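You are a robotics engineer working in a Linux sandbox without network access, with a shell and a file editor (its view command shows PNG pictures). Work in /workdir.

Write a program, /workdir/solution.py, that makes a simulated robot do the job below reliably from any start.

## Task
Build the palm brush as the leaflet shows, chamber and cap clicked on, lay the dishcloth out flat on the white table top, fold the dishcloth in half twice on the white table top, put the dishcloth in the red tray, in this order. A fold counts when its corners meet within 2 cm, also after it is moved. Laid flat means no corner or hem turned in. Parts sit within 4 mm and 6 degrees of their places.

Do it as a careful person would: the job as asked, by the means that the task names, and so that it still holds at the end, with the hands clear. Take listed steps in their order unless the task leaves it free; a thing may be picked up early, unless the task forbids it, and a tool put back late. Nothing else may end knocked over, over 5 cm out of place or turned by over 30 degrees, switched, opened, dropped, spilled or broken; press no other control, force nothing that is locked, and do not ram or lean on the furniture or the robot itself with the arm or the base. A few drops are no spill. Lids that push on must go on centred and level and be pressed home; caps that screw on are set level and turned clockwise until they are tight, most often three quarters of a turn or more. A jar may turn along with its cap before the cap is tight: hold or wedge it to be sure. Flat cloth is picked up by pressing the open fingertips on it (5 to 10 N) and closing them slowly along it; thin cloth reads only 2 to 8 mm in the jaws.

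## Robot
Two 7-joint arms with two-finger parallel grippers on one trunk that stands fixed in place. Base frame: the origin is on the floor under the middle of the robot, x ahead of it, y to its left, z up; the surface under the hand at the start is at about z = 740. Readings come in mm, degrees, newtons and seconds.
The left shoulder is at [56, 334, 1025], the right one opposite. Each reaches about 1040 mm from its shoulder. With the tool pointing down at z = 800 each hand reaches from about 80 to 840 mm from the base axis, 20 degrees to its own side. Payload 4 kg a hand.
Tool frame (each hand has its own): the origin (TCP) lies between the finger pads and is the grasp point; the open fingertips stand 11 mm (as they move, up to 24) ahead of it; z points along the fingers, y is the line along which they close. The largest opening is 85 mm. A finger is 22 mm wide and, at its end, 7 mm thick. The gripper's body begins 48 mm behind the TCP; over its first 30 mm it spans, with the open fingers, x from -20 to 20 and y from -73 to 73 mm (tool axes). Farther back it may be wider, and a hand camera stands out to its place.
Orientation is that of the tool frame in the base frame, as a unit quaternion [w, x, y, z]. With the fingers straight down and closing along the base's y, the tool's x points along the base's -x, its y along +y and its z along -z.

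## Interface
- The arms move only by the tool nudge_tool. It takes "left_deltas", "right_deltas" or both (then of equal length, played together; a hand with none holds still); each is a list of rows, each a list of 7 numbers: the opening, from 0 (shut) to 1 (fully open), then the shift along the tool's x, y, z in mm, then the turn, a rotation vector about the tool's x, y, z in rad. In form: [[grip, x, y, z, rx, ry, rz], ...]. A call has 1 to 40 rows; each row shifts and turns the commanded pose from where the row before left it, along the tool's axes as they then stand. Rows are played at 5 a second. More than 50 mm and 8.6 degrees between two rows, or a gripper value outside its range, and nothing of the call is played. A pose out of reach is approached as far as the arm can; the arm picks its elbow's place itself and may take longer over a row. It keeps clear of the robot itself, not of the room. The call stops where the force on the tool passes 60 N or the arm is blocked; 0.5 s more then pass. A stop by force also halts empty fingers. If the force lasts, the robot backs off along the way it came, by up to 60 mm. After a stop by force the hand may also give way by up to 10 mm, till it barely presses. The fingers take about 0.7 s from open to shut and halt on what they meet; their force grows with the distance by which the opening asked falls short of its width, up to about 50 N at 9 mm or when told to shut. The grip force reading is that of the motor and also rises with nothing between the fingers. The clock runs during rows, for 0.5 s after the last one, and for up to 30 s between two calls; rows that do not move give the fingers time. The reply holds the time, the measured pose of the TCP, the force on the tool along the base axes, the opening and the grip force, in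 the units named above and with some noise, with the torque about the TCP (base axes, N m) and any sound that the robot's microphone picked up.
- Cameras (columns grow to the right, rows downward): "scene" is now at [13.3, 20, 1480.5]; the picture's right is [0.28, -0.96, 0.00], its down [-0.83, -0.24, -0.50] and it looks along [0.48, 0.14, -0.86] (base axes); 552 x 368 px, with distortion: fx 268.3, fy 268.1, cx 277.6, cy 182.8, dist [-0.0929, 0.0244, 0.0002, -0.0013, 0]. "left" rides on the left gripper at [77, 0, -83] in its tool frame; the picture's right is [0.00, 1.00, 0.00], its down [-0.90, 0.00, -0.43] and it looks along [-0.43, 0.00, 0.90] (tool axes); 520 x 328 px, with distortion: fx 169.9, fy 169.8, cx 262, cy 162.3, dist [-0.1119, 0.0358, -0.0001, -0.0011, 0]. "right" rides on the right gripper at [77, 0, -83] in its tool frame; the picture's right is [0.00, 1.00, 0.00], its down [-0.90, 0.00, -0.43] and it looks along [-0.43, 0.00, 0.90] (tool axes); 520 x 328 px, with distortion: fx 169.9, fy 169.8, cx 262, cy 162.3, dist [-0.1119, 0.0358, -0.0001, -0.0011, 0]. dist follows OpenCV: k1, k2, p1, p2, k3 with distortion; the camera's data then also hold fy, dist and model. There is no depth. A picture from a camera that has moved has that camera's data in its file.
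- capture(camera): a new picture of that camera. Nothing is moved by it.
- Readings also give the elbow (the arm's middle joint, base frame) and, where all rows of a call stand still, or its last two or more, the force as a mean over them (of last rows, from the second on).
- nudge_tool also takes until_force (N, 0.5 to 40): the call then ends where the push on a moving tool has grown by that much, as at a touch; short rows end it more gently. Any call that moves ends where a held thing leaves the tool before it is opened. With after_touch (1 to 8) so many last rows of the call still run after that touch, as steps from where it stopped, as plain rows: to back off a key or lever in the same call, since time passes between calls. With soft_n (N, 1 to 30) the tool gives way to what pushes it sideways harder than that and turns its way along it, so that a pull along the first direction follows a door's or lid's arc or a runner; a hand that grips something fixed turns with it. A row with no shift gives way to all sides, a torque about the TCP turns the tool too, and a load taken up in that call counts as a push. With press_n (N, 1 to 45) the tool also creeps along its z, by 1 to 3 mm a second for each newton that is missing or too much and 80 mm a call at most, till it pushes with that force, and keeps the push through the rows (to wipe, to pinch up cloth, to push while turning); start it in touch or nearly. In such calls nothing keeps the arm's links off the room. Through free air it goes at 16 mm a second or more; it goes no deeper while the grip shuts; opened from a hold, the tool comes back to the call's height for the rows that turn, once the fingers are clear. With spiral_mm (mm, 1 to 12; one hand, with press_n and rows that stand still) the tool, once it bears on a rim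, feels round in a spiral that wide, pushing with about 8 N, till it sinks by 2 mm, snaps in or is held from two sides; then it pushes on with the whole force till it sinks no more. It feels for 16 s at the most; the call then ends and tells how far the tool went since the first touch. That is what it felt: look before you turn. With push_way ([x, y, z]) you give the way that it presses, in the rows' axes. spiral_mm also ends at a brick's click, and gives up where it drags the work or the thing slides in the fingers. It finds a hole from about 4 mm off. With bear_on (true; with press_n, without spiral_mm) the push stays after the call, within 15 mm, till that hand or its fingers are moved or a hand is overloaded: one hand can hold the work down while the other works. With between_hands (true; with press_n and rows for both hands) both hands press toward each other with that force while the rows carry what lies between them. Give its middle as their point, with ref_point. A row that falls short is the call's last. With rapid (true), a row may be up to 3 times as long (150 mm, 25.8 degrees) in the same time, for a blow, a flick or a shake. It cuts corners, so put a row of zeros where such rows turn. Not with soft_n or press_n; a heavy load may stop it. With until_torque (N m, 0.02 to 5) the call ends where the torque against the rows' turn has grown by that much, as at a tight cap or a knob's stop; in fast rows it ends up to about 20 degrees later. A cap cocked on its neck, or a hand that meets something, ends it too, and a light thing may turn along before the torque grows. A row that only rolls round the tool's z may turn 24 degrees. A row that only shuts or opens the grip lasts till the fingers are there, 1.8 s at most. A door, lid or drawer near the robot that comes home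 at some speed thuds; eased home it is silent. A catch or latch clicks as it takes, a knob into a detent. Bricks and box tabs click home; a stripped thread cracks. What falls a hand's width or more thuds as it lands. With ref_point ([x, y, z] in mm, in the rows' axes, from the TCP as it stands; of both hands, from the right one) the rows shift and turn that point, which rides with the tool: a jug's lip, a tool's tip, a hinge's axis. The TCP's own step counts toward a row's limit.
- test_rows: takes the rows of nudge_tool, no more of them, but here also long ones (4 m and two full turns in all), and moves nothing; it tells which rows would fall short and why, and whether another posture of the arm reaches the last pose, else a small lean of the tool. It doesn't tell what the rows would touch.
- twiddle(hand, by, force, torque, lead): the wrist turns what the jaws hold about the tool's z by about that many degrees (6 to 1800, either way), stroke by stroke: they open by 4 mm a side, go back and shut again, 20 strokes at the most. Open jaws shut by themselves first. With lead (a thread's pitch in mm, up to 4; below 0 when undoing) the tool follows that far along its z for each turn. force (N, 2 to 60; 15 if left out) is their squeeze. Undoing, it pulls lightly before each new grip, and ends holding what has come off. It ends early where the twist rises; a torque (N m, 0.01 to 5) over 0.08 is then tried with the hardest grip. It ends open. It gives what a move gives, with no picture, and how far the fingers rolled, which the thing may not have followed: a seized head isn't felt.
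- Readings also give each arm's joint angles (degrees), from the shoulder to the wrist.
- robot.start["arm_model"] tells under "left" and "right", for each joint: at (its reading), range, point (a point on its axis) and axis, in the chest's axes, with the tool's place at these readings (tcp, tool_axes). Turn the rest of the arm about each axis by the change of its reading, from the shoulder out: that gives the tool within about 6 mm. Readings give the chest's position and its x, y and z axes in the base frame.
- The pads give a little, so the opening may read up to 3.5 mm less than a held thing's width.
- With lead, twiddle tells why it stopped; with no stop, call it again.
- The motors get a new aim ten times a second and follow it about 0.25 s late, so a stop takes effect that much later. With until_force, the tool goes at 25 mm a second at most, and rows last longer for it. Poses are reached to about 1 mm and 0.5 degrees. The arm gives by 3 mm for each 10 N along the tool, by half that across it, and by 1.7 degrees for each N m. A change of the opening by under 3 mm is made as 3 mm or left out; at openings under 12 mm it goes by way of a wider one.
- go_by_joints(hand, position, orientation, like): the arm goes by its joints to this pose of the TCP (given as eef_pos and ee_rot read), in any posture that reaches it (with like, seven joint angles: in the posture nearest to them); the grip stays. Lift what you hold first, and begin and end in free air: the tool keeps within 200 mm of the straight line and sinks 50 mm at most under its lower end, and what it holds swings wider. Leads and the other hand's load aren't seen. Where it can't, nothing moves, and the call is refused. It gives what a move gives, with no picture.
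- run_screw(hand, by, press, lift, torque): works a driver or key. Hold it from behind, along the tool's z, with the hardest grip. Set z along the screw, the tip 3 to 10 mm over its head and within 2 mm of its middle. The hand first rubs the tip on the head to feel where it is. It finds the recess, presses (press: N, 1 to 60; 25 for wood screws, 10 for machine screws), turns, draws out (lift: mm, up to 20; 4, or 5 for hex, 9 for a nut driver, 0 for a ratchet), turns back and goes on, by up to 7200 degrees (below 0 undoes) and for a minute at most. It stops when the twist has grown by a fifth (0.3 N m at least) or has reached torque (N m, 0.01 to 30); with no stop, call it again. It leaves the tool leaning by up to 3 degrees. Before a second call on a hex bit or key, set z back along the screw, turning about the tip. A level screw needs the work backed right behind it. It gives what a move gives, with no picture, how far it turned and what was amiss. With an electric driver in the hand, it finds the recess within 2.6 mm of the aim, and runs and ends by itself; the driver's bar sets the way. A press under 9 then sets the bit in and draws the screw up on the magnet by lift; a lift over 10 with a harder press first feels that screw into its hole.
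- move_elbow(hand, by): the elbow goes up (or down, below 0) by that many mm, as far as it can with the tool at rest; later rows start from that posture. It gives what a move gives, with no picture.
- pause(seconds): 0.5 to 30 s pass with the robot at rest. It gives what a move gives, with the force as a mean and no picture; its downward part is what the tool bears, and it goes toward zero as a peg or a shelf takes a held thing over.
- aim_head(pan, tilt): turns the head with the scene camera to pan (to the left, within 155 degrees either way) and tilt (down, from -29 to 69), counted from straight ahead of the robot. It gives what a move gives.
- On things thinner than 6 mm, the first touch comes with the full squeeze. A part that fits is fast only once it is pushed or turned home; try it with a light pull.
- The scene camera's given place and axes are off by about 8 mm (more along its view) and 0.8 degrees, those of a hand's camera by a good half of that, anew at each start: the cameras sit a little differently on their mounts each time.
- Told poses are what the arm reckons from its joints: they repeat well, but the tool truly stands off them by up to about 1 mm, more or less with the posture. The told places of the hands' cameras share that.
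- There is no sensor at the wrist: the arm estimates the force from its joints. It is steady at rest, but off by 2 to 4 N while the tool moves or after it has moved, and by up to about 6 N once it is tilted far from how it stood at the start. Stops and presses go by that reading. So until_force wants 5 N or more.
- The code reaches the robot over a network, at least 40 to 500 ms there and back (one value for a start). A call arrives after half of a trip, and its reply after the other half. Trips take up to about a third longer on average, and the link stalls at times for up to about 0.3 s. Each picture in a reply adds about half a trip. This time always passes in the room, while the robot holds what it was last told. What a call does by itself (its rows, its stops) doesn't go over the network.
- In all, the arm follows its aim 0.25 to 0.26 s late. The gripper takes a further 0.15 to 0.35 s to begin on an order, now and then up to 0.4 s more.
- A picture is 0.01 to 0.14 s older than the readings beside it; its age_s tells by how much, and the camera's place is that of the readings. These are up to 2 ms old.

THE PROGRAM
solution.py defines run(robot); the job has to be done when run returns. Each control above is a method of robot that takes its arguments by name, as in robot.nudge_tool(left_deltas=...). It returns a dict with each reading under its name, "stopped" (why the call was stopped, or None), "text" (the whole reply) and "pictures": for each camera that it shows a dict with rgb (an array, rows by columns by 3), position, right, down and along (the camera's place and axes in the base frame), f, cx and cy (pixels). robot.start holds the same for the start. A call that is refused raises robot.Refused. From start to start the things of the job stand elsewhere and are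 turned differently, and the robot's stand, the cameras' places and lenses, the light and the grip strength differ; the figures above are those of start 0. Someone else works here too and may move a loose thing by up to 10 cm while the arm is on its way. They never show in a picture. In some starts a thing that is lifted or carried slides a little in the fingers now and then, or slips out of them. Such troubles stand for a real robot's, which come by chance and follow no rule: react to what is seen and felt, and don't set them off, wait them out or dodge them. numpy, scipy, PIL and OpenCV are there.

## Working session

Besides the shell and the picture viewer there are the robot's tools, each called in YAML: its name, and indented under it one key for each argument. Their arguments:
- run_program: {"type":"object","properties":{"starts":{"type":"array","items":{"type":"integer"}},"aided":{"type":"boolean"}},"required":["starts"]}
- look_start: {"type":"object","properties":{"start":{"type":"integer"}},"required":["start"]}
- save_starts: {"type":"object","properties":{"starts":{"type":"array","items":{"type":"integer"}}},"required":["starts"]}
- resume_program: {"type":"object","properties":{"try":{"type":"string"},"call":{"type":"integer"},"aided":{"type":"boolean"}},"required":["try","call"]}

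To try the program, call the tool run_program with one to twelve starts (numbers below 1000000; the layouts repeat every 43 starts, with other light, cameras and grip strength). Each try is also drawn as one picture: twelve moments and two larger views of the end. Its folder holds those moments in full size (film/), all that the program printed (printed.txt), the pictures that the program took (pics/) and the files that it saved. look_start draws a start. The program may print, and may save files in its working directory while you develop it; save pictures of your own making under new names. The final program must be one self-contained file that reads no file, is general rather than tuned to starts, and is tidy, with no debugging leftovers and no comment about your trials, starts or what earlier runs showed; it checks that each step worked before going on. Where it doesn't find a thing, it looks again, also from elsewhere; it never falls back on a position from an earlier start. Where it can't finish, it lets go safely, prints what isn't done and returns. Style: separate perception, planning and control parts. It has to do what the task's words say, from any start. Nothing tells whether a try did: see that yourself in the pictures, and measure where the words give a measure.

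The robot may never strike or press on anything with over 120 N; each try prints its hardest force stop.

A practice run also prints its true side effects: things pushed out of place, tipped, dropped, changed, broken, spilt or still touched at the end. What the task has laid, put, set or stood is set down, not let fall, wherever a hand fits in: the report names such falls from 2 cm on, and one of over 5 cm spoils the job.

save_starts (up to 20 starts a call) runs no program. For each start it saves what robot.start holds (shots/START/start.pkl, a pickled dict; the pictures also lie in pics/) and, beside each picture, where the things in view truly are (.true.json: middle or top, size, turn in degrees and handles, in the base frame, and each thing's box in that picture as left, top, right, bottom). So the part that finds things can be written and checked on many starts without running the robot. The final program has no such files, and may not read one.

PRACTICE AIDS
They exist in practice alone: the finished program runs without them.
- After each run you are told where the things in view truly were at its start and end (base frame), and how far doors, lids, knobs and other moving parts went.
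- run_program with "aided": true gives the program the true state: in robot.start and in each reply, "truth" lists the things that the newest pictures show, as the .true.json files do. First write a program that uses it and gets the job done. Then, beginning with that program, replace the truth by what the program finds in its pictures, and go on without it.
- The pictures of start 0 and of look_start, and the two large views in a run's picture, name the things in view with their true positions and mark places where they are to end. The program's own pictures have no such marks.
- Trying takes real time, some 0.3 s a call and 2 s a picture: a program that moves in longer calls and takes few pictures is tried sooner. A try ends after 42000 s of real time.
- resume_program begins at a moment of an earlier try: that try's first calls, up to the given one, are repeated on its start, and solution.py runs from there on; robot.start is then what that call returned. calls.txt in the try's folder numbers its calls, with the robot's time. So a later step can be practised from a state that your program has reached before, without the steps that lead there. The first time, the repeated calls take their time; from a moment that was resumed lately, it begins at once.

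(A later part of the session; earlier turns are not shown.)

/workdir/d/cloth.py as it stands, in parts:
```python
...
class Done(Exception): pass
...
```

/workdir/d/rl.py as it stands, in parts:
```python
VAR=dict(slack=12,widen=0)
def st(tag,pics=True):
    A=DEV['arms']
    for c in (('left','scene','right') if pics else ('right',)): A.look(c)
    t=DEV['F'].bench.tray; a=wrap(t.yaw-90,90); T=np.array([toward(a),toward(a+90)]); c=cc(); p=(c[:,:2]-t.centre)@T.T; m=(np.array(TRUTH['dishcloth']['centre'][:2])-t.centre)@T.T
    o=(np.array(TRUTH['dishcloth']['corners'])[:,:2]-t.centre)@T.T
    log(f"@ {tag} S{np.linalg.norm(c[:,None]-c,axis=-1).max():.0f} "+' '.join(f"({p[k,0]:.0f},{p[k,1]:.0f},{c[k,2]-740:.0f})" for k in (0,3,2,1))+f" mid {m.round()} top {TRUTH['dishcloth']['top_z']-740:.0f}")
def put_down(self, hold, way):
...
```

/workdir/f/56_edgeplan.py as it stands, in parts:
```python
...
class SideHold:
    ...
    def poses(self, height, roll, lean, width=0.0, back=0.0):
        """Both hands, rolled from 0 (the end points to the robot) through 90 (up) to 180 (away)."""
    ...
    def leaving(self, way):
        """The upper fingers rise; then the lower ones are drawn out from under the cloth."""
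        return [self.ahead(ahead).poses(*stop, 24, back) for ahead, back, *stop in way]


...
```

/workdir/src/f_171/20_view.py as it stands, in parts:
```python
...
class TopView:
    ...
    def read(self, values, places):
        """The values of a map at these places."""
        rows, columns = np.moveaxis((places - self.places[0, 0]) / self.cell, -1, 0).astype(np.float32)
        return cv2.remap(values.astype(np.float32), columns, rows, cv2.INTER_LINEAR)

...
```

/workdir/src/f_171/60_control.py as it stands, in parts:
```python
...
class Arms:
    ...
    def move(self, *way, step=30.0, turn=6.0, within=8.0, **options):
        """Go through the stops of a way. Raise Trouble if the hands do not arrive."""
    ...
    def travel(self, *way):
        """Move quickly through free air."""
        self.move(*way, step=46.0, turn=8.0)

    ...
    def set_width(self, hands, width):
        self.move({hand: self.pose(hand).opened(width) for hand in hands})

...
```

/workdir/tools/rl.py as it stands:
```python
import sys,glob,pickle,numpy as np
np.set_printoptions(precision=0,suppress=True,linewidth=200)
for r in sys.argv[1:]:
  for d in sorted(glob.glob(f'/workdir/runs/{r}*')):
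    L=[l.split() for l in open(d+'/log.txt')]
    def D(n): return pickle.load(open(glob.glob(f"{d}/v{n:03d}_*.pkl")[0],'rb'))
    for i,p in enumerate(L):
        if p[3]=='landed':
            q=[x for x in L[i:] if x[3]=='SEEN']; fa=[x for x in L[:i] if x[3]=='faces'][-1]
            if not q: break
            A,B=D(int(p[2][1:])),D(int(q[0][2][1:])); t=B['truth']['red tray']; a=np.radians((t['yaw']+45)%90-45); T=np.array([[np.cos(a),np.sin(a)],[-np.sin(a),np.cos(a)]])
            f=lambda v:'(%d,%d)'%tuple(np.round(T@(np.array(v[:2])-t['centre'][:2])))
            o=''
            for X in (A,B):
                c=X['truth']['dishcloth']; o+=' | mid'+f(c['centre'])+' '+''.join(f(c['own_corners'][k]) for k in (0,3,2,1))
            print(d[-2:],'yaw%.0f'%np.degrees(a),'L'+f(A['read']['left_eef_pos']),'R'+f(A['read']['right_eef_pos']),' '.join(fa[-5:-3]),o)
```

```bash
cd /workdir && cat f/74_cloth.py && cat d/rl.py
```

```text
class ClothFolder:
    """Spreads the dishcloth, folds it twice and lays it in the tray."""

    def __init__(self, arms, lookout, brush):
        self.arms, self.lookout, self.brush, self.hands = arms, lookout, brush, ClothHands(arms)
        tray = lookout.search(find_tray, "tray")
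        self.bench = Bench(persist("measure the table", self.measure_table, 3, arms.park), tray, brush)
        self.expected = None  # where the cloth should be
        self.lengths = None  # of the folded cloth's left and right sides
        self.folds = 0
        self.turns = 0  # quarter turns since the last fold
        self.draws = 0  # since the cloth was last lifted
        self.smoothed = self.squared = False  # likewise
        self.hangs = 0  # by anything but two open corners
        self.flaws = 0  # how often it has lain open but for a corner or two
        self.misses = 0  # of a hand that was to hang it
        self.nibbled = False  # whether the last grip on its folded end was too thin
        self.setbacks = 0  # how often the present step has gone wrong

    def work(self):
        persist("slide the dishcloth", lambda: self.slide(self.locate()), 3, self.recover)
        self.finish()

    def finish(self):
        for _ in range(40):
            self.setbacks = 0
            if persist("go on with the dishcloth", self.advance, 5, self.recover):
                return
        raise Trouble("the dishcloth does not come to lie as it should")

    def advance(self):
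        """Look at the cloth and do the step that it calls for; return whether it lies folded in the tray."""
        cloth = self.survey()
        step = self.next_step(cloth)
        if step:
            step(cloth)
        return step is None

    def next_step(self, cloth):
        frame, depths = cloth.frame(90), self.bench.tray.depths(cloth.outline)
        if np.mean(depths > 0) > 0.1:
            if self.folds == 2 and depths.min() > -4 and frame.fits((118, 180), (118, 180), 30):
                return None if self.smoothed else self.neaten
            return self.fetch
        if not self.smoothed and frame.fits((272, 312), (272, 312), 24) and cloth.area > 0.93 * CLOTH_SIDE ** 2:
            return self.smooth
        if frame.fits((281, 308), (281, 308), 14.5) and cloth.area > 0.955 * CLOTH_SIDE ** 2:
            return self.fold_once if self.squared else self.square
        hidden = 45 if cloth.outline[:, 0].min() < self.bench.table.front + 6 else 0
        if self.folds == 1 and frame.fits((132, 165), (280 - hidden, 315), 25):
            return self.fold_again
        if self.folds == 2 and frame.fits((118, 180), (118 - hidden, 180), 30):
            return self.turn if self.turns < 2 else self.put_in_tray
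        return self.spread

    # Looking

    def measure_table(self):
        rough = self.lookout.search(find_table, "table")
        self.arms.fly(survey_poses(np.array([rough.front + 70, rough.right + 140]), 900))
        table = refine_table([self.arms.look(hand) for hand in HANDS], rough)
        if table is None:
            raise Trouble("its edges are not to be seen")
        return table

    def update_tray(self):
        """Look for the tray without moving; return whether it stands where it stood."""
        old = self.bench.tray
        tray = find_tray(*map(self.arms.look, HANDS)) or find_tray(self.arms.look("scene"))
        if tray is None:
            raise Trouble("the tray is not to be seen")
        if norm(tray.centre - old.centre) < 10 and abs(wrap(tray.yaw - old.yaw, 90)) < 6:
            return True
        self.bench = Bench(self.bench.table, tray, self.brush)
        return False

    def locate(self):
        return self.lookout.search(lambda view: find_cloth([view], self.bench.table, 3.0), "dishcloth")

    def survey(self):
        """Look at the cloth with both hands' cameras."""
        centre = self.locate().centre if self.expected is None else self.expected
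        self.expected = None
        if any(map(self.arms.wound, HANDS)):
            self.arms.park()
        for z in (872, 900, 950):
            self.arms.fly(survey_poses(centre, z), over=872)
            self.arms.raise_elbows(22)
            cloth = find_cloth([self.arms.look(hand) for hand in HANDS], self.bench.table)
            if cloth and cloth.whole:
                self.expected = cloth.centre
                return cloth
            centre = (cloth or self.locate()).centre
        raise Trouble("the cloth is not wholly in view")

    def approach(self, poses, cloth):
        """Bring the open fingers down to the cloth and make sure that it still lies as it was seen."""
        self.arms.fly({hand: pose.raised(45) for hand, pose in poses.items()}, over=865)
        self.arms.move({hand: pose.raised(12) for hand, pose in poses.items()}, step=12.0)
        self.confirm(cloth)

    def confirm(self, cloth):
        now = find_cloth([self.arms.look(hand) for hand in HANDS], self.bench.table)
        if now is None or cloth.likeness(now) < 0.3:
            raise Trouble("the cloth has been moved")

    # Spreading

    def slide(self, cloth):
        goal = plan_slide(cloth, self.bench)
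        self.arms.fly({"left": parked("left")})
        pose = Pose.at_tip(at_height(cloth.centre, TABLE_Z + 14), -90, width=40.0)
        self.hands.drag(sliding({"right": reaching("right", pose)}, [goal - cloth.centre]))
        self.expected = goal + [40, 0]

    def spread(self, cloth):
        """Hang the cloth by two open corners. Where it has none, draw some out, or else hang it by what sticks out."""
        self.folds, flawed = 0, self.smoothed
        plans = plans_for_spreading(cloth, self.bench, 1 + self.setbacks, clean=True)
        if not plans:
            drawing = plan_drawing(cloth, self.bench) if self.draws < 2 else None
            if drawing:
                return self.draw_apart(cloth, *drawing)
            plans = plans_for_spreading(cloth, self.bench, 1 if self.smoothed else 1 + self.hangs % 3, clean=False)
            self.hangs += 1
            flawed = flawed or cloth.area > 0.8 * CLOTH_SIDE ** 2
        if not plans:
            return self.slide(cloth) if self.hangs % 2 else self.fetch(cloth)
        self.flaws += flawed
        return self.turn_over(*plans[-1]) if flawed and self.flaws % 2 == 0 else self.hang(*plans[-1])

    def fetch(self, cloth):
        """Lift a cloth that lies badly, on the tray or in a tight heap, and draw it out on the free table."""
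        if not self.update_tray():
            return
        pose = plan_fetch(cloth, self.bench)
        self.arms.park(["left"])
        self.arms.fly({"right": pose.raised(50)})
        self.hands.pinch({"right": pose}, 8)
        self.let_go(trail=True)

    def draw_apart(self, cloth, way, shift):
        self.draws += 1
        self.hands.drag(way)
        self.expected = cloth.centre + shift * 2 / 3

    def hang(self, pinches, hold, stroke=SPREADING):
        """Take the cloth up with both hands, let it hang and lay it out; return whether both hands got it."""
        arms, hands = self.arms, self.hands
        lay = plan_lay(hold, stroke, self.bench)
        arms.fly({hand: pose.raised(50) for hand, pose in pinches.items()}, over=865)
        hands.pinch(pinches, 9)
        if len(hands.holding()) < 2:
            report("dishcloth: a hand missed it")
            self.misses += 1
            self.let_go(trail=self.misses % 3 == 0)
            return False
        arms.move({hand: reaching(hand, pose.spread(0).raised(110)) for hand, pose in pinches.items()}, step=20.0)
        hands.carry(replace(hold, middle=(hold.middle + lay.centre) / 2), lay)
        lay = hands.stretch(lay)
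        hands.lay_down(lay)
        hands.unpinch({hand: unit(lay.hold.forward + toward(lay.hold.line) * SIDE[hand]) for hand in HANDS})
        self.draws, self.smoothed, self.squared = 0, False, False
        self.expected = lay.centre
        return True

    def turn_over(self, pinches, hold):
        """Lay the cloth on its other face, where a corner that stays folded under can be stroked open."""
        if self.hang(pinches, hold, TURNING_OVER):
            self.smooth_corners(self.survey().frame(90), NEAR if hold.way > 0 else FAR, DOG_EAR)

    def smooth(self, cloth):
        """Stroke the corners of the spread cloth flat."""
        self.smoothed = True
        for corners in (FAR, NEAR):
            self.smooth_corners(cloth.frame(90), corners, ONE_LAYER)

    def square(self, cloth):
        self.squared, way = True, plan_squaring(cloth.frame(90), self.bench)
        if way:
            self.hands.drag(way)

    def smooth_corners(self, frame, corners, stroke):
        """Stroke each hand's corner, one after the other unless there is room for both."""
        ways = {hand: frame.outward(index) for hand, index in corners.items()}
        poses = {hand: plan_smoothing(hand, frame.corners[index], ways[hand], stroke, self.bench)
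                 for hand, index in corners.items()}
        poses = {hand: pose for hand, pose in poses.items() if pose}
        if len(poses) == 2 and gap_between(poses) > 20:
            return self.hands.smooth(poses, ways, stroke)
        for hand, pose in poses.items():
            self.arms.fly({OTHER[hand]: parked(OTHER[hand])})
            self.hands.smooth({hand: pose}, ways, stroke)

    # Folding

    def fold_once(self, cloth):
        """Take the flat cloth by the middles of two opposite hems, so that it hangs doubled, and lay it down."""
        hands, hold = self.hands, hold_across(cloth.frame(90))
        pinches, lay = hold.pinches(TABLE_Z + 8, 0, 40.0), plan_lay(hold, FIRST_FOLD, self.bench)
        self.approach(pinches, cloth)
        hands.pinch(pinches, 8)
        hands.check()
        self.folds, self.expected = 1, lay.centre
        hands.carry(hold, lay)
        hands.lay_down(lay)
        hands.leave(lay)

    def take_near_end(self, cloth):
        """Take the folded cloth's near end if it lies ready, and return how it lay; else slide it that way."""
        frame, front = cloth.frame(90), self.bench.table.front
        if cloth.outline[:, 0].min() > front + 6 or self.lengths is None:
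            self.lengths = frame.sides[[1, 3]]
        folded = Folded.seen(frame, self.lengths, front)
        slide = folded.slide(self.bench.lane)
        if slide:
            starts, ends = slide
            way = plan_presses(starts, ends, self.bench)
            if way and self.setbacks % 2 == 0:
                self.expected = cloth.centre + (ends - starts).mean(axis=0)
                self.hands.drag(way)
            else:
                self.reposition(frame, 0)
            return None
        folded = replace(folded, least_bite=DEEP_BITE) if self.nibbled else folded
        self.arms.raise_elbows(8)
        self.arms.fly(folded.entering()[0], over=865)
        self.confirm(cloth)
        self.nibbled = not self.hands.take_by_faces(folded, ONE_PLY if self.nibbled else ALL_PLIES[self.folds])
        if self.nibbled:
            raise Trouble("a hand got too little of the cloth's end")
        return folded

    def fold_again(self, cloth):
        """Turn the near end of the doubled cloth over onto the far one."""
        folded = self.take_near_end(cloth)
        if folded:
            hold, target = folded.hold(), folded.fold_target()
            self.folds, self.turns, self.expected = 2, 0, target.ahead(-60).middle
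            self.arms.move(*hold.flipping(target)[:3], step=15.0, turn=8.0)
            self.hands.check(HELD_PLIES[1])
            target = target.shifted(cloth.shift_at(folded.far[1] + [-22, 18], self.arms.look("right")))
            *arc, down = hold.flipping(target)[3:]
            self.arms.move(*arc, step=15.0, turn=8.0)
            self.arms.move(down, step=8.0)
            self.hands.put_down(target, ON_TABLE)

    def turn(self, cloth):
        """Turn the folded cloth by a quarter, to bring its corners toward the robot."""
        self.reposition(cloth.frame(90), -90)
        self.turns += 1

    def reposition(self, frame, turn):
        self.expected = np.array([self.bench.table.front + 85 + frame.sides.max() / 2, self.bench.lane])
        self.hands.drag(plan_turning(frame, self.expected, turn))

    def put_in_tray(self, cloth):
        """Take the folded cloth by its open end, which keeps its corners together, and lay it in the tray."""
        folded, arms = self.take_near_end(cloth), self.arms
        if folded:
            hold, length = replace(folded.hold(), span=folded.hold().span - SLACK), folded.hanging_length()
            arms.move(*hold.lifting(length), step=15.0, turn=8.0)
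            self.hands.check(HELD_PLIES[2])
            start, target = self.bring_to_tray(hold.ahead(80), length)
            self.expected, self.smoothed = target.middle, False
            arms.move(*start.landing(target), step=10.0, turn=8.0)
            self.hands.put_down(target.ahead(LANDED), IN_TRAY)

    def neaten(self, cloth):
        """Stroke down the corners, which the grip has bent up."""
        self.smoothed = True
        self.smooth_corners(cloth.frame(90), {"left": FAR["left"]}, ALL_LAYERS)

    def bring_to_tray(self, hold, length):
        """Carry the hanging cloth up to the tray, wherever it stands now; return the holds before it and over it."""
        for _ in range(4):
            target = hold.over(self.bench.tray)
            start = target.before_edge(self.bench.table.front)
            self.arms.move(*hold.carrying(start, length), step=20.0)
            self.hands.check(HELD_PLIES[2])
            if self.update_tray():
                return start, target
            hold = start
        raise Trouble("the tray does not stay in its place")

    # Recovering

    def recover(self):
        self.setbacks += 1
        persist("let go of the dishcloth", self.let_go, 3, lambda: self.arms.rise(HANDS, 30))

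    def let_go(self, trail=False):
        """Open the hands. If one has lifted the cloth, or is told to trail it, it first draws it out on the table."""
        arms = self.arms
        high = [hand for hand in self.hands.holding() if trail or arms.pose(hand).tip[2] > TABLE_Z + 60][-1:]
        free = [hand for hand in HANDS if hand not in high]
        with suppress(Trouble):
            arms.set_width(free, 35)
            arms.rise(free, 40)
        for hand in high:
            self.expected, self.folds, self.draws = self.bench.middle, 0, 0
            arms.park(free)
            self.hands.trail(hand, plan_trail(hand, self.bench))
VAR=dict(slack=12,widen=0)
def st(tag,pics=True):
    A=DEV['arms']
    for c in (('left','scene','right') if pics else ('right',)): A.look(c)
    t=DEV['F'].bench.tray; a=wrap(t.yaw-90,90); T=np.array([toward(a),toward(a+90)]); c=cc(); p=(c[:,:2]-t.centre)@T.T; m=(np.array(TRUTH['dishcloth']['centre'][:2])-t.centre)@T.T
    o=(np.array(TRUTH['dishcloth']['corners'])[:,:2]-t.centre)@T.T
    log(f"@ {tag} S{np.linalg.norm(c[:,None]-c,axis=-1).max():.0f} "+' '.join(f"({p[k,0]:.0f},{p[k,1]:.0f},{c[k,2]-740:.0f})" for k in (0,3,2,1))+f" mid {m.round()} top {TRUTH['dishcloth']['top_z']-740:.0f}")
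def put_down(self, hold, way):
    st('landed')
    if VAR['widen']:
        hold=replace(hold,span=hold.span+VAR['widen']); self.arms.move(hold.poses(*way[0][2:]),step=3.); st('widened')
    opened, *away = hold.leaving(way)
    self.arms.move(hold.poses(*way[0][2:], 12), opened)
    self.arms.set_width(HANDS, 24); st('opened')
    for k in away: self.arms.move(k, step=8.0); st('away')
    self.arms.travel(hold.poses(200, 135, way[-1][-1], 24, 50)); st('left')
    raise Done()
ClothHands.put_down=put_down
def run(robot):
    global SLACK
    SLACK=VAR['slack']
    F=resumed(robot,171); F.folds,F.turns,F.smoothed=2,2,True; F.lengths=np.array([148.,148.])
    STOP.extend(['fetch','spread'])
    try: F.finish()
    except Done: pass
```

```bash
cd /workdir && cat f/62_fingers.py f/56_edgeplan.py f/70_job.py
```

```text
class ClothHands:
    """What the fingers can do with cloth."""

    def __init__(self, arms):
        self.arms = arms

    def shut(self, hands):
        """Shut the fingers, anew where they stalled with little force."""
        arms = self.arms
        arms.set_width(hands, 0)
        for _ in range(2):
            weak = [hand for hand in hands if arms.squeeze(hand) < 25]
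            if weak:
                arms.move({hand: arms.pose(hand).opened(arms.width(hand) + 3.2) for hand in weak})
                arms.set_width(weak, 0)

    def pinch(self, poses, force):
        """Press the open fingertips on the cloth and draw them together along it."""
        arms, width = self.arms, max(pose.width for pose in poses.values())
        arms.move(poses, step=12.0, within=25.0)
        arms.press(poses, force, [width] * 4 + [*np.arange(width - 7, 8.2, -7), 5])
        self.shut(list(poses))

    def take_by_faces(self, folded, thickness):
        """From beside the overhang, put a finger under each of its corners and close on them.

        Returns whether both hands got this thickness of cloth; if not, they let go again.
        """
        (above, beside, under), closing = folded.entering(), folded.hold().closing()
        self.arms.move(beside, step=15.0)
        self.arms.move(under, step=8.0)
        self.arms.move(*closing)
        self.shut(HANDS)
        if min(map(self.arms.width, HANDS)) >= thickness:
            return True
        self.arms.move(*closing[::-1], under, beside, above, step=12.0)
        return False

    def put_down(self, hold, way):
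        """Let go of the end that was held by its faces, and take the hands away."""
        opened, *away = hold.leaving(way)
        self.arms.move(hold.poses(*way[0][2:], 12), opened)
        self.arms.set_width(HANDS, 24)
        self.arms.move(*away, step=8.0)
        self.arms.travel(hold.poses(200, 135, way[-1][-1], 24, 50))
        self.arms.park()

    def holding(self, thickness=ONE_PLY):
        return [hand for hand in HANDS if self.arms.asked_width[hand] == 0 and self.arms.width(hand) >= thickness]

    def check(self, thickness=ONE_PLY):
        if len(self.holding(thickness)) < 2:
            raise Trouble("a hand holds too little of the cloth")

    def tension(self, line):
        return float((self.arms.force("right") - self.arms.force("left"))[:2] @ toward(line)) / 2

    def stretch(self, lay):
        """Part the hands until the cloth between them is taut; return the lay with that span."""
        slack = self.tension(lay.hold.line)
        while lay.hold.span < WIDE_HOLD.span:
            span = min(lay.hold.span + (8 if lay.hold.span > 225 else 14), WIDE_HOLD.span)
            wider = replace(lay, hold=replace(lay.hold, span=span))
            self.arms.move(*wider.stops(lay.stroke.down[:1]), within=20.0)
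            if self.tension(lay.hold.line) - slack > 3.5:
                self.arms.move(*lay.stops(lay.stroke.down[:1]))
                break
            lay = wider
        return lay

    def carry(self, hold, lay):
        """Lift the cloth and bring it to the start of the lay."""
        way = lay.way_from(hold)
        self.arms.move(way[0], step=20.0)
        self.check()
        self.arms.move(*way[1:], step=25.0)
        self.check()

    def lay_down(self, lay):
        self.arms.move(*lay.stops(lay.stroke.down[1:]), step=15.0)

    def leave(self, lay):
        self.arms.set_width(HANDS, lay.stroke.opening)
        self.arms.move(*lay.stops(lay.stroke.away, lay.stroke.opening), step=12.0)

    def stroke_out(self, outward, length, pull=0.0):
        """Open the fingers on the table: the outer ones draw the corners flat, the inner ones follow by only pull."""
        widths = [0, 0, 0, *np.linspace(8, length, 10)]
        self.arms.press(outward, 7, widths, {hand: way * (length / 2 + pull) for hand, way in outward.items()})
        self.arms.rise(outward, 40)

    def unpinch(self, outward):
        self.stroke_out(outward, CORNER_BITE + CORNER_FLAP - 2)

    def trail(self, hand, poses):
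        """Lift the cloth with one hand, lay it down along these poses and let go."""
        arms = self.arms
        with suppress(Trouble):
            arms.rise([hand], poses[1].tip[2] - arms.pose(hand).tip[2])
        if arms.wound(hand):
            arms.unwind(hand, poses[0])
        arms.move(*({hand: pose} for pose in poses), step=20.0)
        self.unpinch({hand: unit(poses[-1].tip[:2] - poses[0].tip[:2])})

    def smooth(self, poses, outward, stroke):
        self.arms.fly({hand: pose.raised(40) for hand, pose in poses.items()}, over=865)
        self.arms.move(poses, step=12.0, within=25.0)
        self.arms.press(poses, 8, [0] * 3)
        self.stroke_out({hand: outward[hand] for hand in poses}, stroke.length, stroke.pull)

    def drag(self, way):
        """Press on the cloth at the first stop and slide it along the table through the others."""
        arms = self.arms
        arms.fly({hand: reaching(hand, pose.tip_at(TABLE_Z + 75)) for hand, pose in way[0].items()}, over=865)
        arms.move(way[0], step=12.0, within=40.0)
        arms.press_along(way, 9)
        arms.rise(way[0], 80)
OVERHANG = 20.0  # how far an end of the folded cloth is slid out over the table's front edge
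EDGE_GAP = 15.0  # from that edge to the middle of a finger that passes it
SIDE_BITE = 19.0  # how far the fingers reach in from the cloth's sides
DEEP_BITE = 27.0  # where that does not get all layers
SLACK = 12.0  # left in the end between the hands, since a taut one creases
LANDED = 54.0  # from the tray's middle to the fingers when they have laid the cloth in it
DRAWN = np.array([-6.0, 5.0])  # from the far corners to where the near ones come to lie on them

# The second fold, as (share of the way, height, roll, lean).
FLIP = ((0.02, 22, 10, 52), (0.22, 78, 60, 54), (0.47, 125, 90, 57),
        (0.74, 86, 135, 54), (0.96, 32, 175, 50), (1, 16, 180, 50))
# Ways of letting go, as (mm ahead, mm back to the sides, height, roll, lean).
ON_TABLE = ((0, 0, 16, 180, 50), (0, 38, 16, 180, 50), (0, 42, 70, 180, 45))
IN_TRAY = ((0, 0, 28, 160, 45), (26, 4, 33, 160, 45), (30, 16, 85, 160, 45))


@dataclass(frozen=True)
class SideHold:
    """How the hands, leaning in from the sides, have all layers of one end by their faces.

    The middle and the span are those of the lower fingertips; line is the heading from the right hand to the left.
    """

    middle: np.ndarray
    line: float
    span: float

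    @staticmethod
    def between(left, right, bite):
        """The hold at these points of the cloth's sides."""
        return SideHold((left + right) / 2, heading(left - right), norm(left - right) - 2 * bite)

    @property
    def forward(self):
        return toward(self.line - 90)

    def shifted(self, shift):
        return replace(self, middle=self.middle + shift)

    def ahead(self, by):
        return self.shifted(self.forward * by)

    def over(self, tray):
        """The same hold in the tray, square to it, with a little more room on the side of the cloth's corners."""
        line = 90 + wrap(tray.yaw - 90, 90)
        return replace(self, middle=tray.centre - toward(line) * 7, line=line)

    def blend(self, other, share):
        return SideHold(*(a + (b - a) * share for a, b in zip(vars(self).values(), vars(other).values())))

    def poses(self, height, roll, lean, width=0.0, back=0.0):
        """Both hands, rolled from 0 (the end points to the robot) through 90 (up) to 180 (away)."""
        poses = {}
        for hand in HANDS:
            out = toward(self.line) * SIDE[hand]
            tip = at_height(self.middle + out * (self.span / 2 + back), TABLE_Z + height)
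            pose = Pose.at_tip(tip, self.line - 90 + SIDE[hand] * (180 + roll), out * lean, width)
            upward = pose.axes[:, 1] * np.sign(round(pose.axes[2, 1], 3))
            poses[hand] = reaching(hand, pose.shifted(upward * width / 2), toward(0))
        return poses

    def entering(self, bite=SIDE_BITE):
        """Down beside the overhang and in under it."""
        return [self.poses(height, 0, 45, 56, back) for height, back in ((50, bite + 15), (-18, bite + 15), (-18, 0))]

    def closing(self):
        """The lower fingers rise to the table's level while the upper ones come down."""
        shares = (*np.linspace(1, 0, 8)[1:], 0, 0)
        return [self.poses(2 - 20 * share, 0, 52 - 7 * share, 56 * share) for share in shares]

    def flipping(self, target):
        """In an arc to the target, turning the end over."""
        slack = replace(self, span=target.span)
        return [slack.blend(target, share).poses(*stop) for share, *stop in FLIP]

    def lifting(self, length):
        """Up until the cloth of this length hangs free."""
        return [self.ahead(ahead).poses(*stop) for ahead, *stop in (
            (3, 22, 10, 52), (25, 70, 50, 54), (70, 135, 90, 57), (80, length + 60, 90, 57))]

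    def before_edge(self, front):
        """The hold behind this one from which the cloth hangs down in front of the table."""
        start = replace(self, line=float(np.clip(self.line, 80, 100)))
        x = front - 26 - CLOTH_SIDE / 4 * abs(start.forward[1])
        return start.ahead((x - self.middle[0]) / start.forward[0])

    def carrying(self, target, length):
        """With the cloth of this length hanging, to above the target."""
        return [self.blend(target, share).poses(length + 50, 90, 50) for share in np.linspace(0, 1, 9)[1:]]

    def landing(self, target):
        """Down in front of the table, then over its edge and the tray's rim to the tray's middle, the target.

        The cloth trails all the way; layers that touch down tip first would fold under.
        """
        return [self.poses(70, 100, 48), self.blend(target, 0.3).poses(64, 125, 45), target.poses(56, 145, 45),
                target.ahead(38).poses(43, 155, 45), target.ahead(LANDED).poses(*IN_TRAY[0][2:])]

    def leaving(self, way):
        """The upper fingers rise; then the lower ones are drawn out from under the cloth."""
        return [self.ahead(ahead).poses(*stop, 24, back) for ahead, back, *stop in way]


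@dataclass(frozen=True)
class Folded:
    """The folded cloth, its open hems on the right, with its far and near corners (left, right)."""

    far: np.ndarray
    near: np.ndarray
    front: float  # the table's edge
    least_bite: float = SIDE_BITE

    @staticmethod
    def seen(frame, lengths, front):
        """From the frame of what lies on the table and the whole lengths of its sides."""
        far = frame.corners[[1, 0]]
        ways = frame.corners[[2, 3]] - far
        return Folded(far, far + ways * (lengths / np.linalg.norm(ways, axis=1))[:, None], front)

    @property
    def lengths(self):
        return np.linalg.norm(self.far - self.near, axis=1)

    @property
    def ways(self):
        return (self.far - self.near) / self.lengths[:, None]

    @property
    def overhangs(self):
        return (self.front - self.near[:, 0]) / self.ways[:, 0]

    @property
    def bite(self):
        """Deeper where the end is broader than its layers, since these then lie shifted against each other."""
        excess = norm(self.near[0] - self.near[1]) - CLOTH_SIDE / 2
        return float(np.clip(SIDE_BITE + 0.75 * excess, self.least_bite, DEEP_BITE))

    def points(self, from_near):
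        """The points of the two sides that lie this far from the near corners."""
        return self.near + self.ways * np.reshape(from_near, (-1, 1))

    def hold(self):
        return SideHold.between(*self.points(self.overhangs - EDGE_GAP), self.bite)

    def entering(self):
        return self.hold().entering(self.bite)

    def fold_target(self):
        """The hold that lays the near corners on the far ones."""
        left, right = self.points(self.lengths - self.overhangs + EDGE_GAP) + DRAWN
        width = self.hold().span + 2 * self.bite - SLACK
        return SideHold.between(right + unit(left - right) * width, right, self.bite)

    def hanging_length(self):
        return float(np.mean(self.lengths - self.overhangs + EDGE_GAP))

    def slide(self, lane):
        """Where to press and where to slide to (left hand, right hand) next; None once it lies ready.

        It goes sideways into the lane first, then out over the edge; the hands are on the side that leads.
        """
        middle, across = (self.far + self.near).mean(axis=0) / 2, unit(self.near[0] - self.near[1])
        aside, askew = abs(middle[1] - lane), abs(heading(self.ways.sum(axis=0)))
        if aside > (16 if self.lengths.max() > 200 else 35) or askew > (7 if self.overhangs.max() < 0 else 14):
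            side = int(middle[1] > lane)
            inward = 1 if side else -1
            reach = (self.lengths[side] - 30, max(self.overhangs[side], 0) + 30)
            starts = np.array([self.points(length)[side] + across * inward * 28 for length in reach])
            y = lane - inward * (norm(self.near[0] - self.near[1]) / 2 - 28)
            return starts, np.array([[starts[1, 0] + reach[0] - reach[1], y], [starts[1, 0], y]])
        if np.abs(self.overhangs - OVERHANG).max() > 6:
            reach = np.maximum(self.overhangs, OVERHANG) + 16
            starts = self.points(reach) + np.outer([-20, 20], across)
            return starts, np.column_stack([self.front + reach - OVERHANG, starts[:, 1]])
        return None


def plan_turning(frame, goal, turn):
    """The stops that turn the folded cloth, set it square and take its middle to the goal, pressing on a diagonal."""
    left, right = frame.corners[[2, 0]]
    start, line, radius = (left + right) / 2, heading(left - right), norm(left - right) / 2 - 42
    turn -= np.mean([wrap(heading(frame.middles[side] - frame.middles[side + 2]), 90) for side in (0, 1)])
    stops = []
    for share in np.linspace(0, 1, 15):
        middle, out, stop = start + (goal - start) * share, toward(line + turn * share), {}
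        for hand, side in SIDE.items():
            tip = at_height(middle + out * side * radius, TABLE_Z + 12)
            stop[hand] = reaching(hand, Pose.at_tip(tip, heading(out) - 90 + side * 180, out * side * 12))
        stops.append(stop)
    return stops
# ======================================================================================
# The job
# ======================================================================================

def report(text):
    print(text)


def persist(what, step, tries, recover):
    """Do a step, recovering and starting it anew when it goes wrong."""
    for _ in range(tries):
        try:
            return step()
        except Trouble as trouble:
            report(f"{what}: {trouble}")
        with suppress(Trouble):
            recover()
    raise Trouble(f"could not {what}")


class Lookout:
    """Takes the pictures that tell where things are."""

    def __init__(self, arms):
        self.arms = arms
        self.last = None  # the latest overview and the count of calls when it was taken
        arms.park()
        arms.call("aim_head", pan=0, tilt=56)

    def overview(self):
        """The whole table from the head, with both hands out of the way."""
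        if self.last is None or self.last[1] != self.arms.calls:
            self.arms.park()
            self.last = self.arms.look("scene"), self.arms.calls
        return self.last[0]

    def from_high(self, hand, place):
        """A picture straight down at a place, from above the leaflets' tops."""
        yaw = heading(place - SHOULDER[hand][:2]) + SIDE[hand] * 170
        self.arms.fly({hand: camera_above(hand, place, 1020, yaw, FULL_OPEN)})
        return self.arms.look(hand)

    def search(self, find, what):
        """Find something from the head or, failing that, with each hand from high above."""
        found = find(self.overview())
        for hand in HANDS:
            for place in ([620, SIDE[hand] * 120], [400, SIDE[hand] * 250]):
                if found is None:
                    found = find(self.from_high(hand, np.array(place, float)))
                    self.arms.park()
        if found is None:
            raise Trouble(f"the {what} is not to be seen")
        return found

    def locate(self, part, base, avoid=()):
        """The rough place of a part. A second look tells a far one from its drawing on a leaflet."""
        avoid = list(avoid)
        for _ in range(4):
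            place = self.search(lambda view: find_part(view, part, base=base, avoid=avoid), part.name)
            if place[0] < LEAFLET_FOOT + 40:
                return place
            view = self.from_high(nearer_hand(place), place - [40, 0])
            if find_part(view, part, (place - 14, place + 14), base) is not None:
                return place
            avoid.append(place)
        raise Trouble(f"the {part.name} is not to be seen")

    def calibrate(self, hand):
        """Learn how the hand's camera sits on its mount from four pictures of the tray, and set the head's by it."""
        rough, views = self.search(find_tray, "tray"), []
        for turn, z in ((45, 990), (135, 900), (225, 900), (315, 990)):
            yaw = heading(rough.centre - SHOULDER[hand][:2]) + SIDE[hand] * turn
            self.arms.fly({hand: camera_above(hand, rough.centre - toward(yaw) * 45, z, yaw, FULL_OPEN)})
            views.append(self.arms.look(hand))
        seen = find_tray(*views) or rough
        tray, error, misfit = fit_tray(views, seen)
        if misfit > 1.2 or norm(tray.centre - seen.centre) > 25:
            raise Trouble("the pictures of the tray do not agree")
        self.arms.mount_error[hand] = error
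        view = self.overview()
        again = find_tray(view)
        if again is not None and norm(again.centre - rough.centre) < 8:
            self.arms.mount_error["scene"][:3] += at_height(tray.centre - again.centre, 0.0) @ view.told_axes
            self.last = None
```

```bash
cd /workdir && cat f/72_brush.py f/80_run.py f/25_tray.py; cat tools/rv.py tools/spread.py
```

```text
class BrushBuilder:
    """Stacks the parts in the dish: grid, head, chamber, cap."""

    def __init__(self, arms, lookout):
        self.arms, self.lookout = arms, lookout
        self.columns = np.zeros((0, 3))
        self.place = None  # of the brush
        self.dish = None  # its place when it was last seen open from above
        self.source = None  # where the present part stood on the table
        self.lifted = None  # the part that was last taken up
        self.dropped = None  # the part that last slipped out of the fingers
        self.inverted = False  # whether it would not click since, and so may be upside down
        self.held = None  # the hand that holds a part, and the pose at which it took it

    def build(self):
        for below, part in zip((DISH, DISH, HEAD, CHAMBER), BRUSH[1:]):
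            persist(f"fit the {part.name}", lambda: self.fit(part, below), 8, self.let_go)
            report(f"The {part.name} is in place.")
        self.check()

    def check(self):
        """Whether the brush stands in the middle of its dish, after setting it right if need be."""
        try:
            persist("check the brush", self.centre, 4, self.let_go)
        except Trouble:
            report("Not made sure: that the brush stands in the middle of its dish.")
            return False
        return True

    def fit(self, part, below):
        if self.lifted is part and self.salvage(part):
            return
        self.source = self.survey(part, below)
        if self.lifted is part and self.stand_up(part):
            raise Trouble(f"the {part.name} had fallen over")
        target = at_height(self.place, TABLE_Z + max(part.seat_height, 24))
        hand, take, put = plan_transfer(part, self.source, target, self.columns)
        self.arms.park([OTHER[hand]])
        centre = self.measure(hand, part, self.source, take.yaw, take.width)
        self.pick(hand, part, take.shifted(at_height(centre - self.source[:2], 0.0)))
        self.lifted, snaps = part, self.arms.snaps
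        self.arms.rise([hand], 40)
        self.set_down(hand, part, below, put.shifted(-at_height(self.place, 0.0)))
        if part.clicks and self.arms.snaps == snaps:
            hand = self.push_home(part)
        try:
            self.place = self.measure(hand, part, self.seat(part), self.arms.pose(hand).yaw, FULL_OPEN)
        except Trouble:
            if not part.clicks:  # a click is proof enough
                raise

    def seat(self, part):
        return at_height(self.place, TABLE_Z + part.seat_height)

    def survey(self, part, below):
        """Find the brush, the next part and whatever is in the way; return the part's place."""
        self.place = self.lookout.locate(below, TABLE_Z + below.seat_height)
        source = self.lookout.locate(part, TABLE_Z, avoid=[self.place])
        view = self.lookout.overview()
        known = [(self.place, DISH.diameter / 2, DISH.height),
                 (self.place, below.diameter / 2, below.seat_height + below.height)]
        for other in BRUSH[BRUSH.index(part) + 1:]:
            place = find_part(view, other, avoid=[self.place, source])
            known += [] if place is None else [(place, other.diameter / 2, other.height)]
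        self.columns = away_from(find_clutter(view), source, part.diameter / 2 + 22)
        for place, radius, height in known:
            self.columns = away_from(self.columns, place, radius + 15)
        self.columns = np.vstack([self.columns] + [columns_of(place, radius, TABLE_Z + height)
                                                   for place, radius, height in known])
        return at_height(source, TABLE_Z)

    def look_down(self, hand, part, place, yaw, width, hanging=0.0):
        """A picture from straight above a part whose underside is at this place."""
        tip_z = max(place[2] + part.height + 15, TABLE_Z + 65) + hanging
        pose = plan_view(hand, place[:2], tip_z, yaw, width, Obstacles(self.columns, place[:2]))
        self.arms.fly({hand: pose}, over=max(tip_z, self.columns[:, 2].max() + 15 + hanging))
        return self.arms.look(hand)

    def measure(self, hand, part, place, yaw, width, hanging=0.0):
        """The exact centre of a part whose underside is at about this place."""
        for _ in range(3):
            view = self.look_down(hand, part, place, yaw, width, hanging)
            rough = find_part(view, part, (place[:2] - 25, place[:2] + 25), place[2])
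            centre = fit_circle(view, part, place[:2] if rough is None else rough, place[2])
            if centre is not None and norm(centre - view.position[:2]) < 14:
                return centre
            if centre is None and (rough is None or norm(rough - place[:2]) < 14):
                break
            place = at_height(rough if centre is None else centre, place[2])
        raise Trouble(f"the {part.name} is not where it was seen")

    def pick(self, hand, part, take):
        arms = self.arms
        arms.fly({hand: take.raised(38)}, over=arms.pose(hand).tip[2])
        arms.move({hand: take}, step=5.0, within=2.5, until_force=12)
        arms.settle({hand: take})
        self.held = hand, take.spread(part.diameter)
        arms.move({hand: self.held[1].opened(part.diameter - 9)})
        arms.set_width([hand], part.diameter - 9)
        if abs(arms.width(hand) - part.diameter + 0.6) > 2.5:
            raise Trouble(f"the fingers missed the {part.name}")

    def set_down(self, hand, part, below, offset):
        """Set the held part on the one below; offset is the pose for that, less the brush's place."""
        arms, width = self.arms, part.diameter - 9
        self.place = self.measure(hand, below, self.seat(below), offset.yaw, width, hanging=part.grip_height)
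        if below is DISH:
            self.dish = self.place
        if not arms.holds(hand):
            raise Trouble(f"the {part.name} slipped out of the fingers")
        put = offset.shifted(at_height(self.place, 0.0)).spread(part.diameter).opened(width)
        arms.fly({hand: put.raised(30)}, over=put.tip[2] + 30)
        arms.settle({hand: put.raised(19 if part is CAP else 15)})
        arms.press_down(hand, 7, 12)
        short = arms.pose(hand).tcp[2] - put.tcp[2]
        if short > 5.5:
            arms.rise([hand], 25)
            raise Trouble(f"the {part.name} {'did not go in' if arms.holds(hand) else 'slipped onto the brush'}")
        arms.set_width([hand], part.diameter + 10)
        self.held = None
        arms.rise([hand], 35)

    def push_home(self, part):
        """Push on the part's top with the fingertips until it clicks; return the hand that did it."""
        arms = self.arms
        top = self.seat(part) + [0, 0, part.height]
        hand, push = plan_push(top, 26.0 if part is CHAMBER else 6.0, self.columns)
        if norm(arms.pose(hand).tip - top) > 100:
            arms.park()
        snaps = arms.snaps
        for aside in (0, 5, -5):
            pose = push.shifted(at_height(toward(push.yaw) * aside, 0.0))
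            arms.fly({hand: pose.raised(20)}, over=top[2] + 15)
            arms.settle({hand: pose.raised(6)})
            arms.push_until_snap(hand)
            arms.rise([hand], 20)
            if arms.snaps > snaps:
                return hand
        self.inverted = self.dropped is part
        raise Trouble(f"the {part.name} did not click")

    def centre(self):
        """Pushing can drag the brush sideways in its dish: slide it back to the middle."""
        arms, seat = self.arms, self.seat(CHAMBER)
        hand, take, _ = plan_transfer(CHAMBER, seat, seat, self.columns)
        if norm(arms.pose(hand).tip - seat) > 220:
            arms.park()
        pose = plan_view(hand, self.place, BRUSH_TOP_Z + 70, take.yaw, FULL_OPEN, Obstacles(self.columns, self.place))
        arms.fly({hand: pose}, BRUSH_TOP_Z + 20)
        view = arms.look(hand)
        brush, dish = (fit_circle(view, part, self.place, TABLE_Z + part.seat_height) for part in (CHAMBER, DISH))
        if dish is None and brush is not None and norm(brush - self.dish) < 7:
            dish = self.dish  # in the shade its white rim hardly shows beside the chamber
        if brush is None or dish is None:
            self.place = self.lookout.locate(CAP, TABLE_Z + CAP.seat_height)
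            raise Trouble("the brush is not where it was seen")
        self.place = dish
        if norm(dish - brush) > 1.8:
            self.pick(hand, CHAMBER, take.shifted(at_height(brush - seat[:2], 0.0)))
            arms.settle({hand: arms.pose(hand).shifted(at_height(dish - brush, 1.0))})
            self.held = None
            arms.set_width([hand], take.width)
            arms.rise([hand], 50)
            raise Trouble(f"the brush stood {norm(dish - brush):.1f} mm off the middle")

    # Recovering

    def salvage(self, part):
        """Deal with a part that may have been left on the brush; return whether it now sits in its place."""
        hand, seat = nearer_hand(self.place), self.seat(part)
        self.arms.park()
        view = self.look_down(hand, part, seat, parked(hand).yaw, FULL_OPEN, hanging=20.0)
        rough = find_part(view, part, (self.place - 25, self.place + 25), seat[2])
        if rough is None:
            return False
        if part is GRID:
            self.tamp()
            return True
        centre = fit_circle(view, part, rough, seat[2])
        self.take_off(part, at_height((rough + self.place) / 2 if centre is None else centre, seat[2] + 2))
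        return False

    def tamp(self):
        """No finger fits in beside the grid, so press on it all round until it lies on the dish's floor."""
        arms = self.arms
        hand, push = plan_push(self.seat(GRID) + [0, 0, GRID.height], 0.0, self.columns)
        for angle in (0, 120, 240, 60, 180, 300):
            pose = push.shifted(at_height(toward(angle) * 13, 0.0))
            arms.fly({hand: pose.raised(32)}, over=arms.pose(hand).tip[2])
            arms.press_down(hand, 15, 16)
            short = arms.pose(hand).tip[2] - pose.tip[2]
            arms.move({hand: pose.raised(40)}, step=15.0)
            if short < 3:
                return
        raise Trouble("the drain grid sits askew in the dish")

    def take_off(self, part, place):
        """Lift a part off the brush and stand it where it came from."""
        hand, take, put = plan_transfer(part, place, self.source, self.columns)
        self.arms.park([OTHER[hand]])
        self.arms.fly({hand: take.raised(60)})
        self.pick(hand, part, take)
        self.held = hand, put.spread(part.diameter)
        self.arms.rise([hand], 45)
        self.let_go()

    def stand_up(self, part):
        """If the part has fallen over, pass it from hand to hand to stand it on an end; return whether it had."""
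        hand = nearer_hand(self.source)
        view = self.look_down(hand, part, self.source + [0, 0, 50], parked(hand).yaw, FULL_OPEN)
        fallen, self.inverted = find_fallen(view, part, self.source[:2], self.inverted), False
        if fallen:
            on_table, meeting = plan_righting(part, fallen, self.columns)
            giver, taker = on_table
            self.arms.park([taker])
            self.pick(giver, part, on_table[giver])
            self.hand_over(meeting)
            self.held = taker, on_table[taker].spread(part.diameter)
            self.arms.park([giver])
            self.let_go()
        return fallen is not None

    def hand_over(self, meeting):
        arms, (giver, taker) = self.arms, meeting

        def way_apart(hand):
            """This hand backs off, then both stand upright."""
            poses = {each: pose.opened(meeting[taker if each == hand else giver].width)
                     for each, pose in meeting.items()}
            return [{**poses, hand: poses[hand].shifted(-70 * poses[hand].axes[:, 2])},
                    {each: Pose.at_tip(pose.tip + [0, SIDE[each] * 130, 0], pose.yaw, width=pose.width)
                     for each, pose in poses.items()}]
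        facing, upright = way_apart(taker)
        arms.fly(upright)
        arms.travel(facing)
        arms.settle(meeting, step=10.0)
        arms.set_width([taker], meeting[giver].width)
        arms.set_width([giver], meeting[taker].width)
        arms.move(*way_apart(giver), step=20.0, turn=8.0)

    def let_go(self):
        """Put a part that is still held back where it was taken, and open the hand."""
        if self.held:
            (hand, take), self.held = self.held, None
            if self.arms.holds(hand):
                self.arms.fly({hand: take.raised(20).opened(self.arms.asked_width[hand])},
                              over=self.arms.pose(hand).tip[2])
                self.arms.press_down(hand, 7, 12)
            else:
                self.dropped = self.lifted
            self.arms.set_width([hand], min(take.width + 16, FULL_OPEN))
            self.arms.rise([hand], 40)
STEPS = ("build the palm brush", "lay the dishcloth flat", "fold it twice", "put it in the tray")


def run(robot):
    arms, built, folder = Arms(robot), False, None
    try:
        lookout = Lookout(arms)
        for hand in HANDS:
            persist(f"calibrate the {hand} camera", lambda: lookout.calibrate(hand), 3, arms.park)
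        builder = BrushBuilder(arms, lookout)
        builder.build()
        built = True
        folder = ClothFolder(arms, lookout, builder.place)
        folder.work()
        if builder.check():
            report("The job is done.")
    except Trouble as trouble:
        done = built + (folder.folds if folder else 0)
        report(f"Giving up: {trouble}. Not done: {', '.join(STEPS[done:])}.")
    with suppress(Trouble):
        arms.park()
@dataclass(frozen=True)
class Tray:
    centre: np.ndarray
    yaw: float  # of its longer sides

    @property
    def axes(self):
        return np.array([toward(self.yaw), toward(self.yaw + 90)])

    @property
    def corners(self):
        signs = np.array([[1, 1], [-1, 1], [-1, -1], [1, -1]])
        return self.centre + signs * np.array(TRAY_SIZE) / 2 @ self.axes

    def depths(self, points):
        """How far inside the rim these points lie."""
        return np.mean(TRAY_SIZE) / 2 - np.abs((points - self.centre) @ self.axes.T).max(axis=1)

    def rim(self):
        """Points along the outside of the rim, and the way out at each."""
        points, outward = [], []
        for a, b in zip(self.corners, np.roll(self.corners, -1, axis=0)):
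            points += list(np.linspace(a, b, 21)[2:-2])
            outward += [-left_of(unit(b - a))] * 17
        return at_height(points, TRAY_RIM_Z), at_height(outward, 0.0)


def find_tray(*views):
    """The tray as roughly as its red patch tells, or None."""
    tops = [TopView(view, TRAY_RIM_Z - 6, (150, -450), (800, 500), 3.0) for view in views]
    top, red = tops[0], np.any([(top.red > 0.6) & (top.blue > -0.3) & top.seen for top in tops], axis=0)
    for patch in top.patches(red):
        centre, size, angle = cv2.minAreaRect(cv2.findNonZero(patch.astype(np.uint8)))
        if all(abs(side * top.cell - np.mean(TRAY_SIZE)) < 30 for side in size):
            return Tray(top.place(centre), 90 - angle)
    return None


def fit_tray(views, rough):
    """Fit the tray's rim, and with it the camera's mount error, to pictures of one camera.

    Returns the tray, the mount error and the typical misfit in mm.
    """
    def rim_pixels(tray, reach):
        found = [find_edges(view, view.tints[..., 0], *tray.rim(), reach) for view in views]
        return [(pixels[contrast > 0.3], contrast > 0.3) for pixels, contrast in found]

    def misfits(guess, edges):
        points, outward = Tray(guess[:2], guess[2]).rim()
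        parts = [(guess[:2] - rough.centre) * 0.02, guess[3:4] * 0.3, guess[4:7] * 0.15, guess[7:] * 1.5]
        for view, (pixels, good) in zip(views, edges):
            view.correct(guess[4:])
            if good.any():
                off = ((view.on_plane(pixels, TRAY_RIM_Z) - points[good, :2]) * outward[good, :2]).sum(1)
                parts.append(off - guess[3] * (view.position[2] - TRAY_RIM_Z) / view.focal[0])
        return np.concatenate(parts)

    results = []
    for quarter in (0, 90):
        guess = np.array([*rough.centre, rough.yaw + quarter, *np.zeros(7)])
        for reach in (28.0, 10.0, 7.0):
            for view in views:
                view.correct(guess[4:])
            edges = rim_pixels(Tray(guess[:2], guess[2]), reach)
            guess = least_squares(misfits, guess, args=(edges,), loss="soft_l1", f_scale=0.5,
                                  max_nfev=15).x
        left = np.abs(misfits(guess, edges)[9:])
        shown = sum(view.shows(view.project(Tray(guess[:2], guess[2]).rim()[0])).sum() for view in views)
        misfit = float(np.percentile(left, 90)) if len(left) > max(0.85 * shown, 30) else math.inf
        results.append((Tray(guess[:2], guess[2]), guess[4:], misfit))
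    return min(results, key=lambda result: result[2])
import sys; sys.path.insert(0,'/workdir/tools')
from lib import *
d=G(sys.argv[1]+'_*')[0]; L=[l for l in open(d+'/log.txt') if '@' in l]; ims=[]
for l in L:
    print(l.split('@')[1].rstrip()); n=int(l.split()[2][1:])
    a,s,b=[load(d+'/v%03d_%s.pkl'%(n+k,c)) for k,c in ((-2,'left'),(-1,'scene'),(0,'right'))]
    ims.append(np.vstack([a.rgb[30:230,130:410],b.rgb[30:230,110:390],crop(s,s.truth['dishcloth']['centre'],35,4)[:240]]))
sheet(ims,6)
import sys,numpy as np
# lines: start trayyaw then 12 numbers
for l in sys.stdin:
    v=[float(x) for x in l.split()]
    if not v: continue
    a=np.radians(v[1]+90); T=np.array([[np.cos(a),np.sin(a)],[-np.sin(a),np.cos(a)]]); c=np.array(v[2:]).reshape(4,3)
    print(int(v[0]),round(np.linalg.norm(c[:,None]-c,axis=-1).max(),1),'top-bottom',(T@(c[c[:,2].argmax()]-c[c[:,2].argmin()])[:2]).round())
```

```bash
cd /workdir && python - <<'P'
s=open('d/rl.py').read()
a=s.index("def put_down"); b=s.index("ClothHands.put_down=")
s=s[:a]+'''def put_down(self, hold, way):
    st('landed')
    if VAR['widen']:
        hold=replace(hold,span=hold.span+VAR['widen']); self.arms.move(hold.poses(*way[0][2:]),step=3.); st('widened')
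    opened, *away = hold.leaving(way)
    for hs in VAR['order']:
        only=lambda p:{h:p[h] for h in hs}
        self.arms.move(only(hold.poses(*way[0][2:], 12)), only(opened))
        self.arms.set_width(hs, 24); st('opened '+hs[0])
        self.arms.move(*map(only,away), step=8.0); st('away '+hs[0])
    self.arms.travel(hold.poses(200, 135, way[-1][-1], 24, 50)); st('gone')
    raise Done()
'''+s[b:]
s=s.replace("VAR=dict(slack=12,widen=0)","VAR=dict(slack=12,widen=0,order=(['left'],['right']))")
open('d/rl.py','w').write(s)
P
./mk cloth full stat rl
```

```text
(no output)
```

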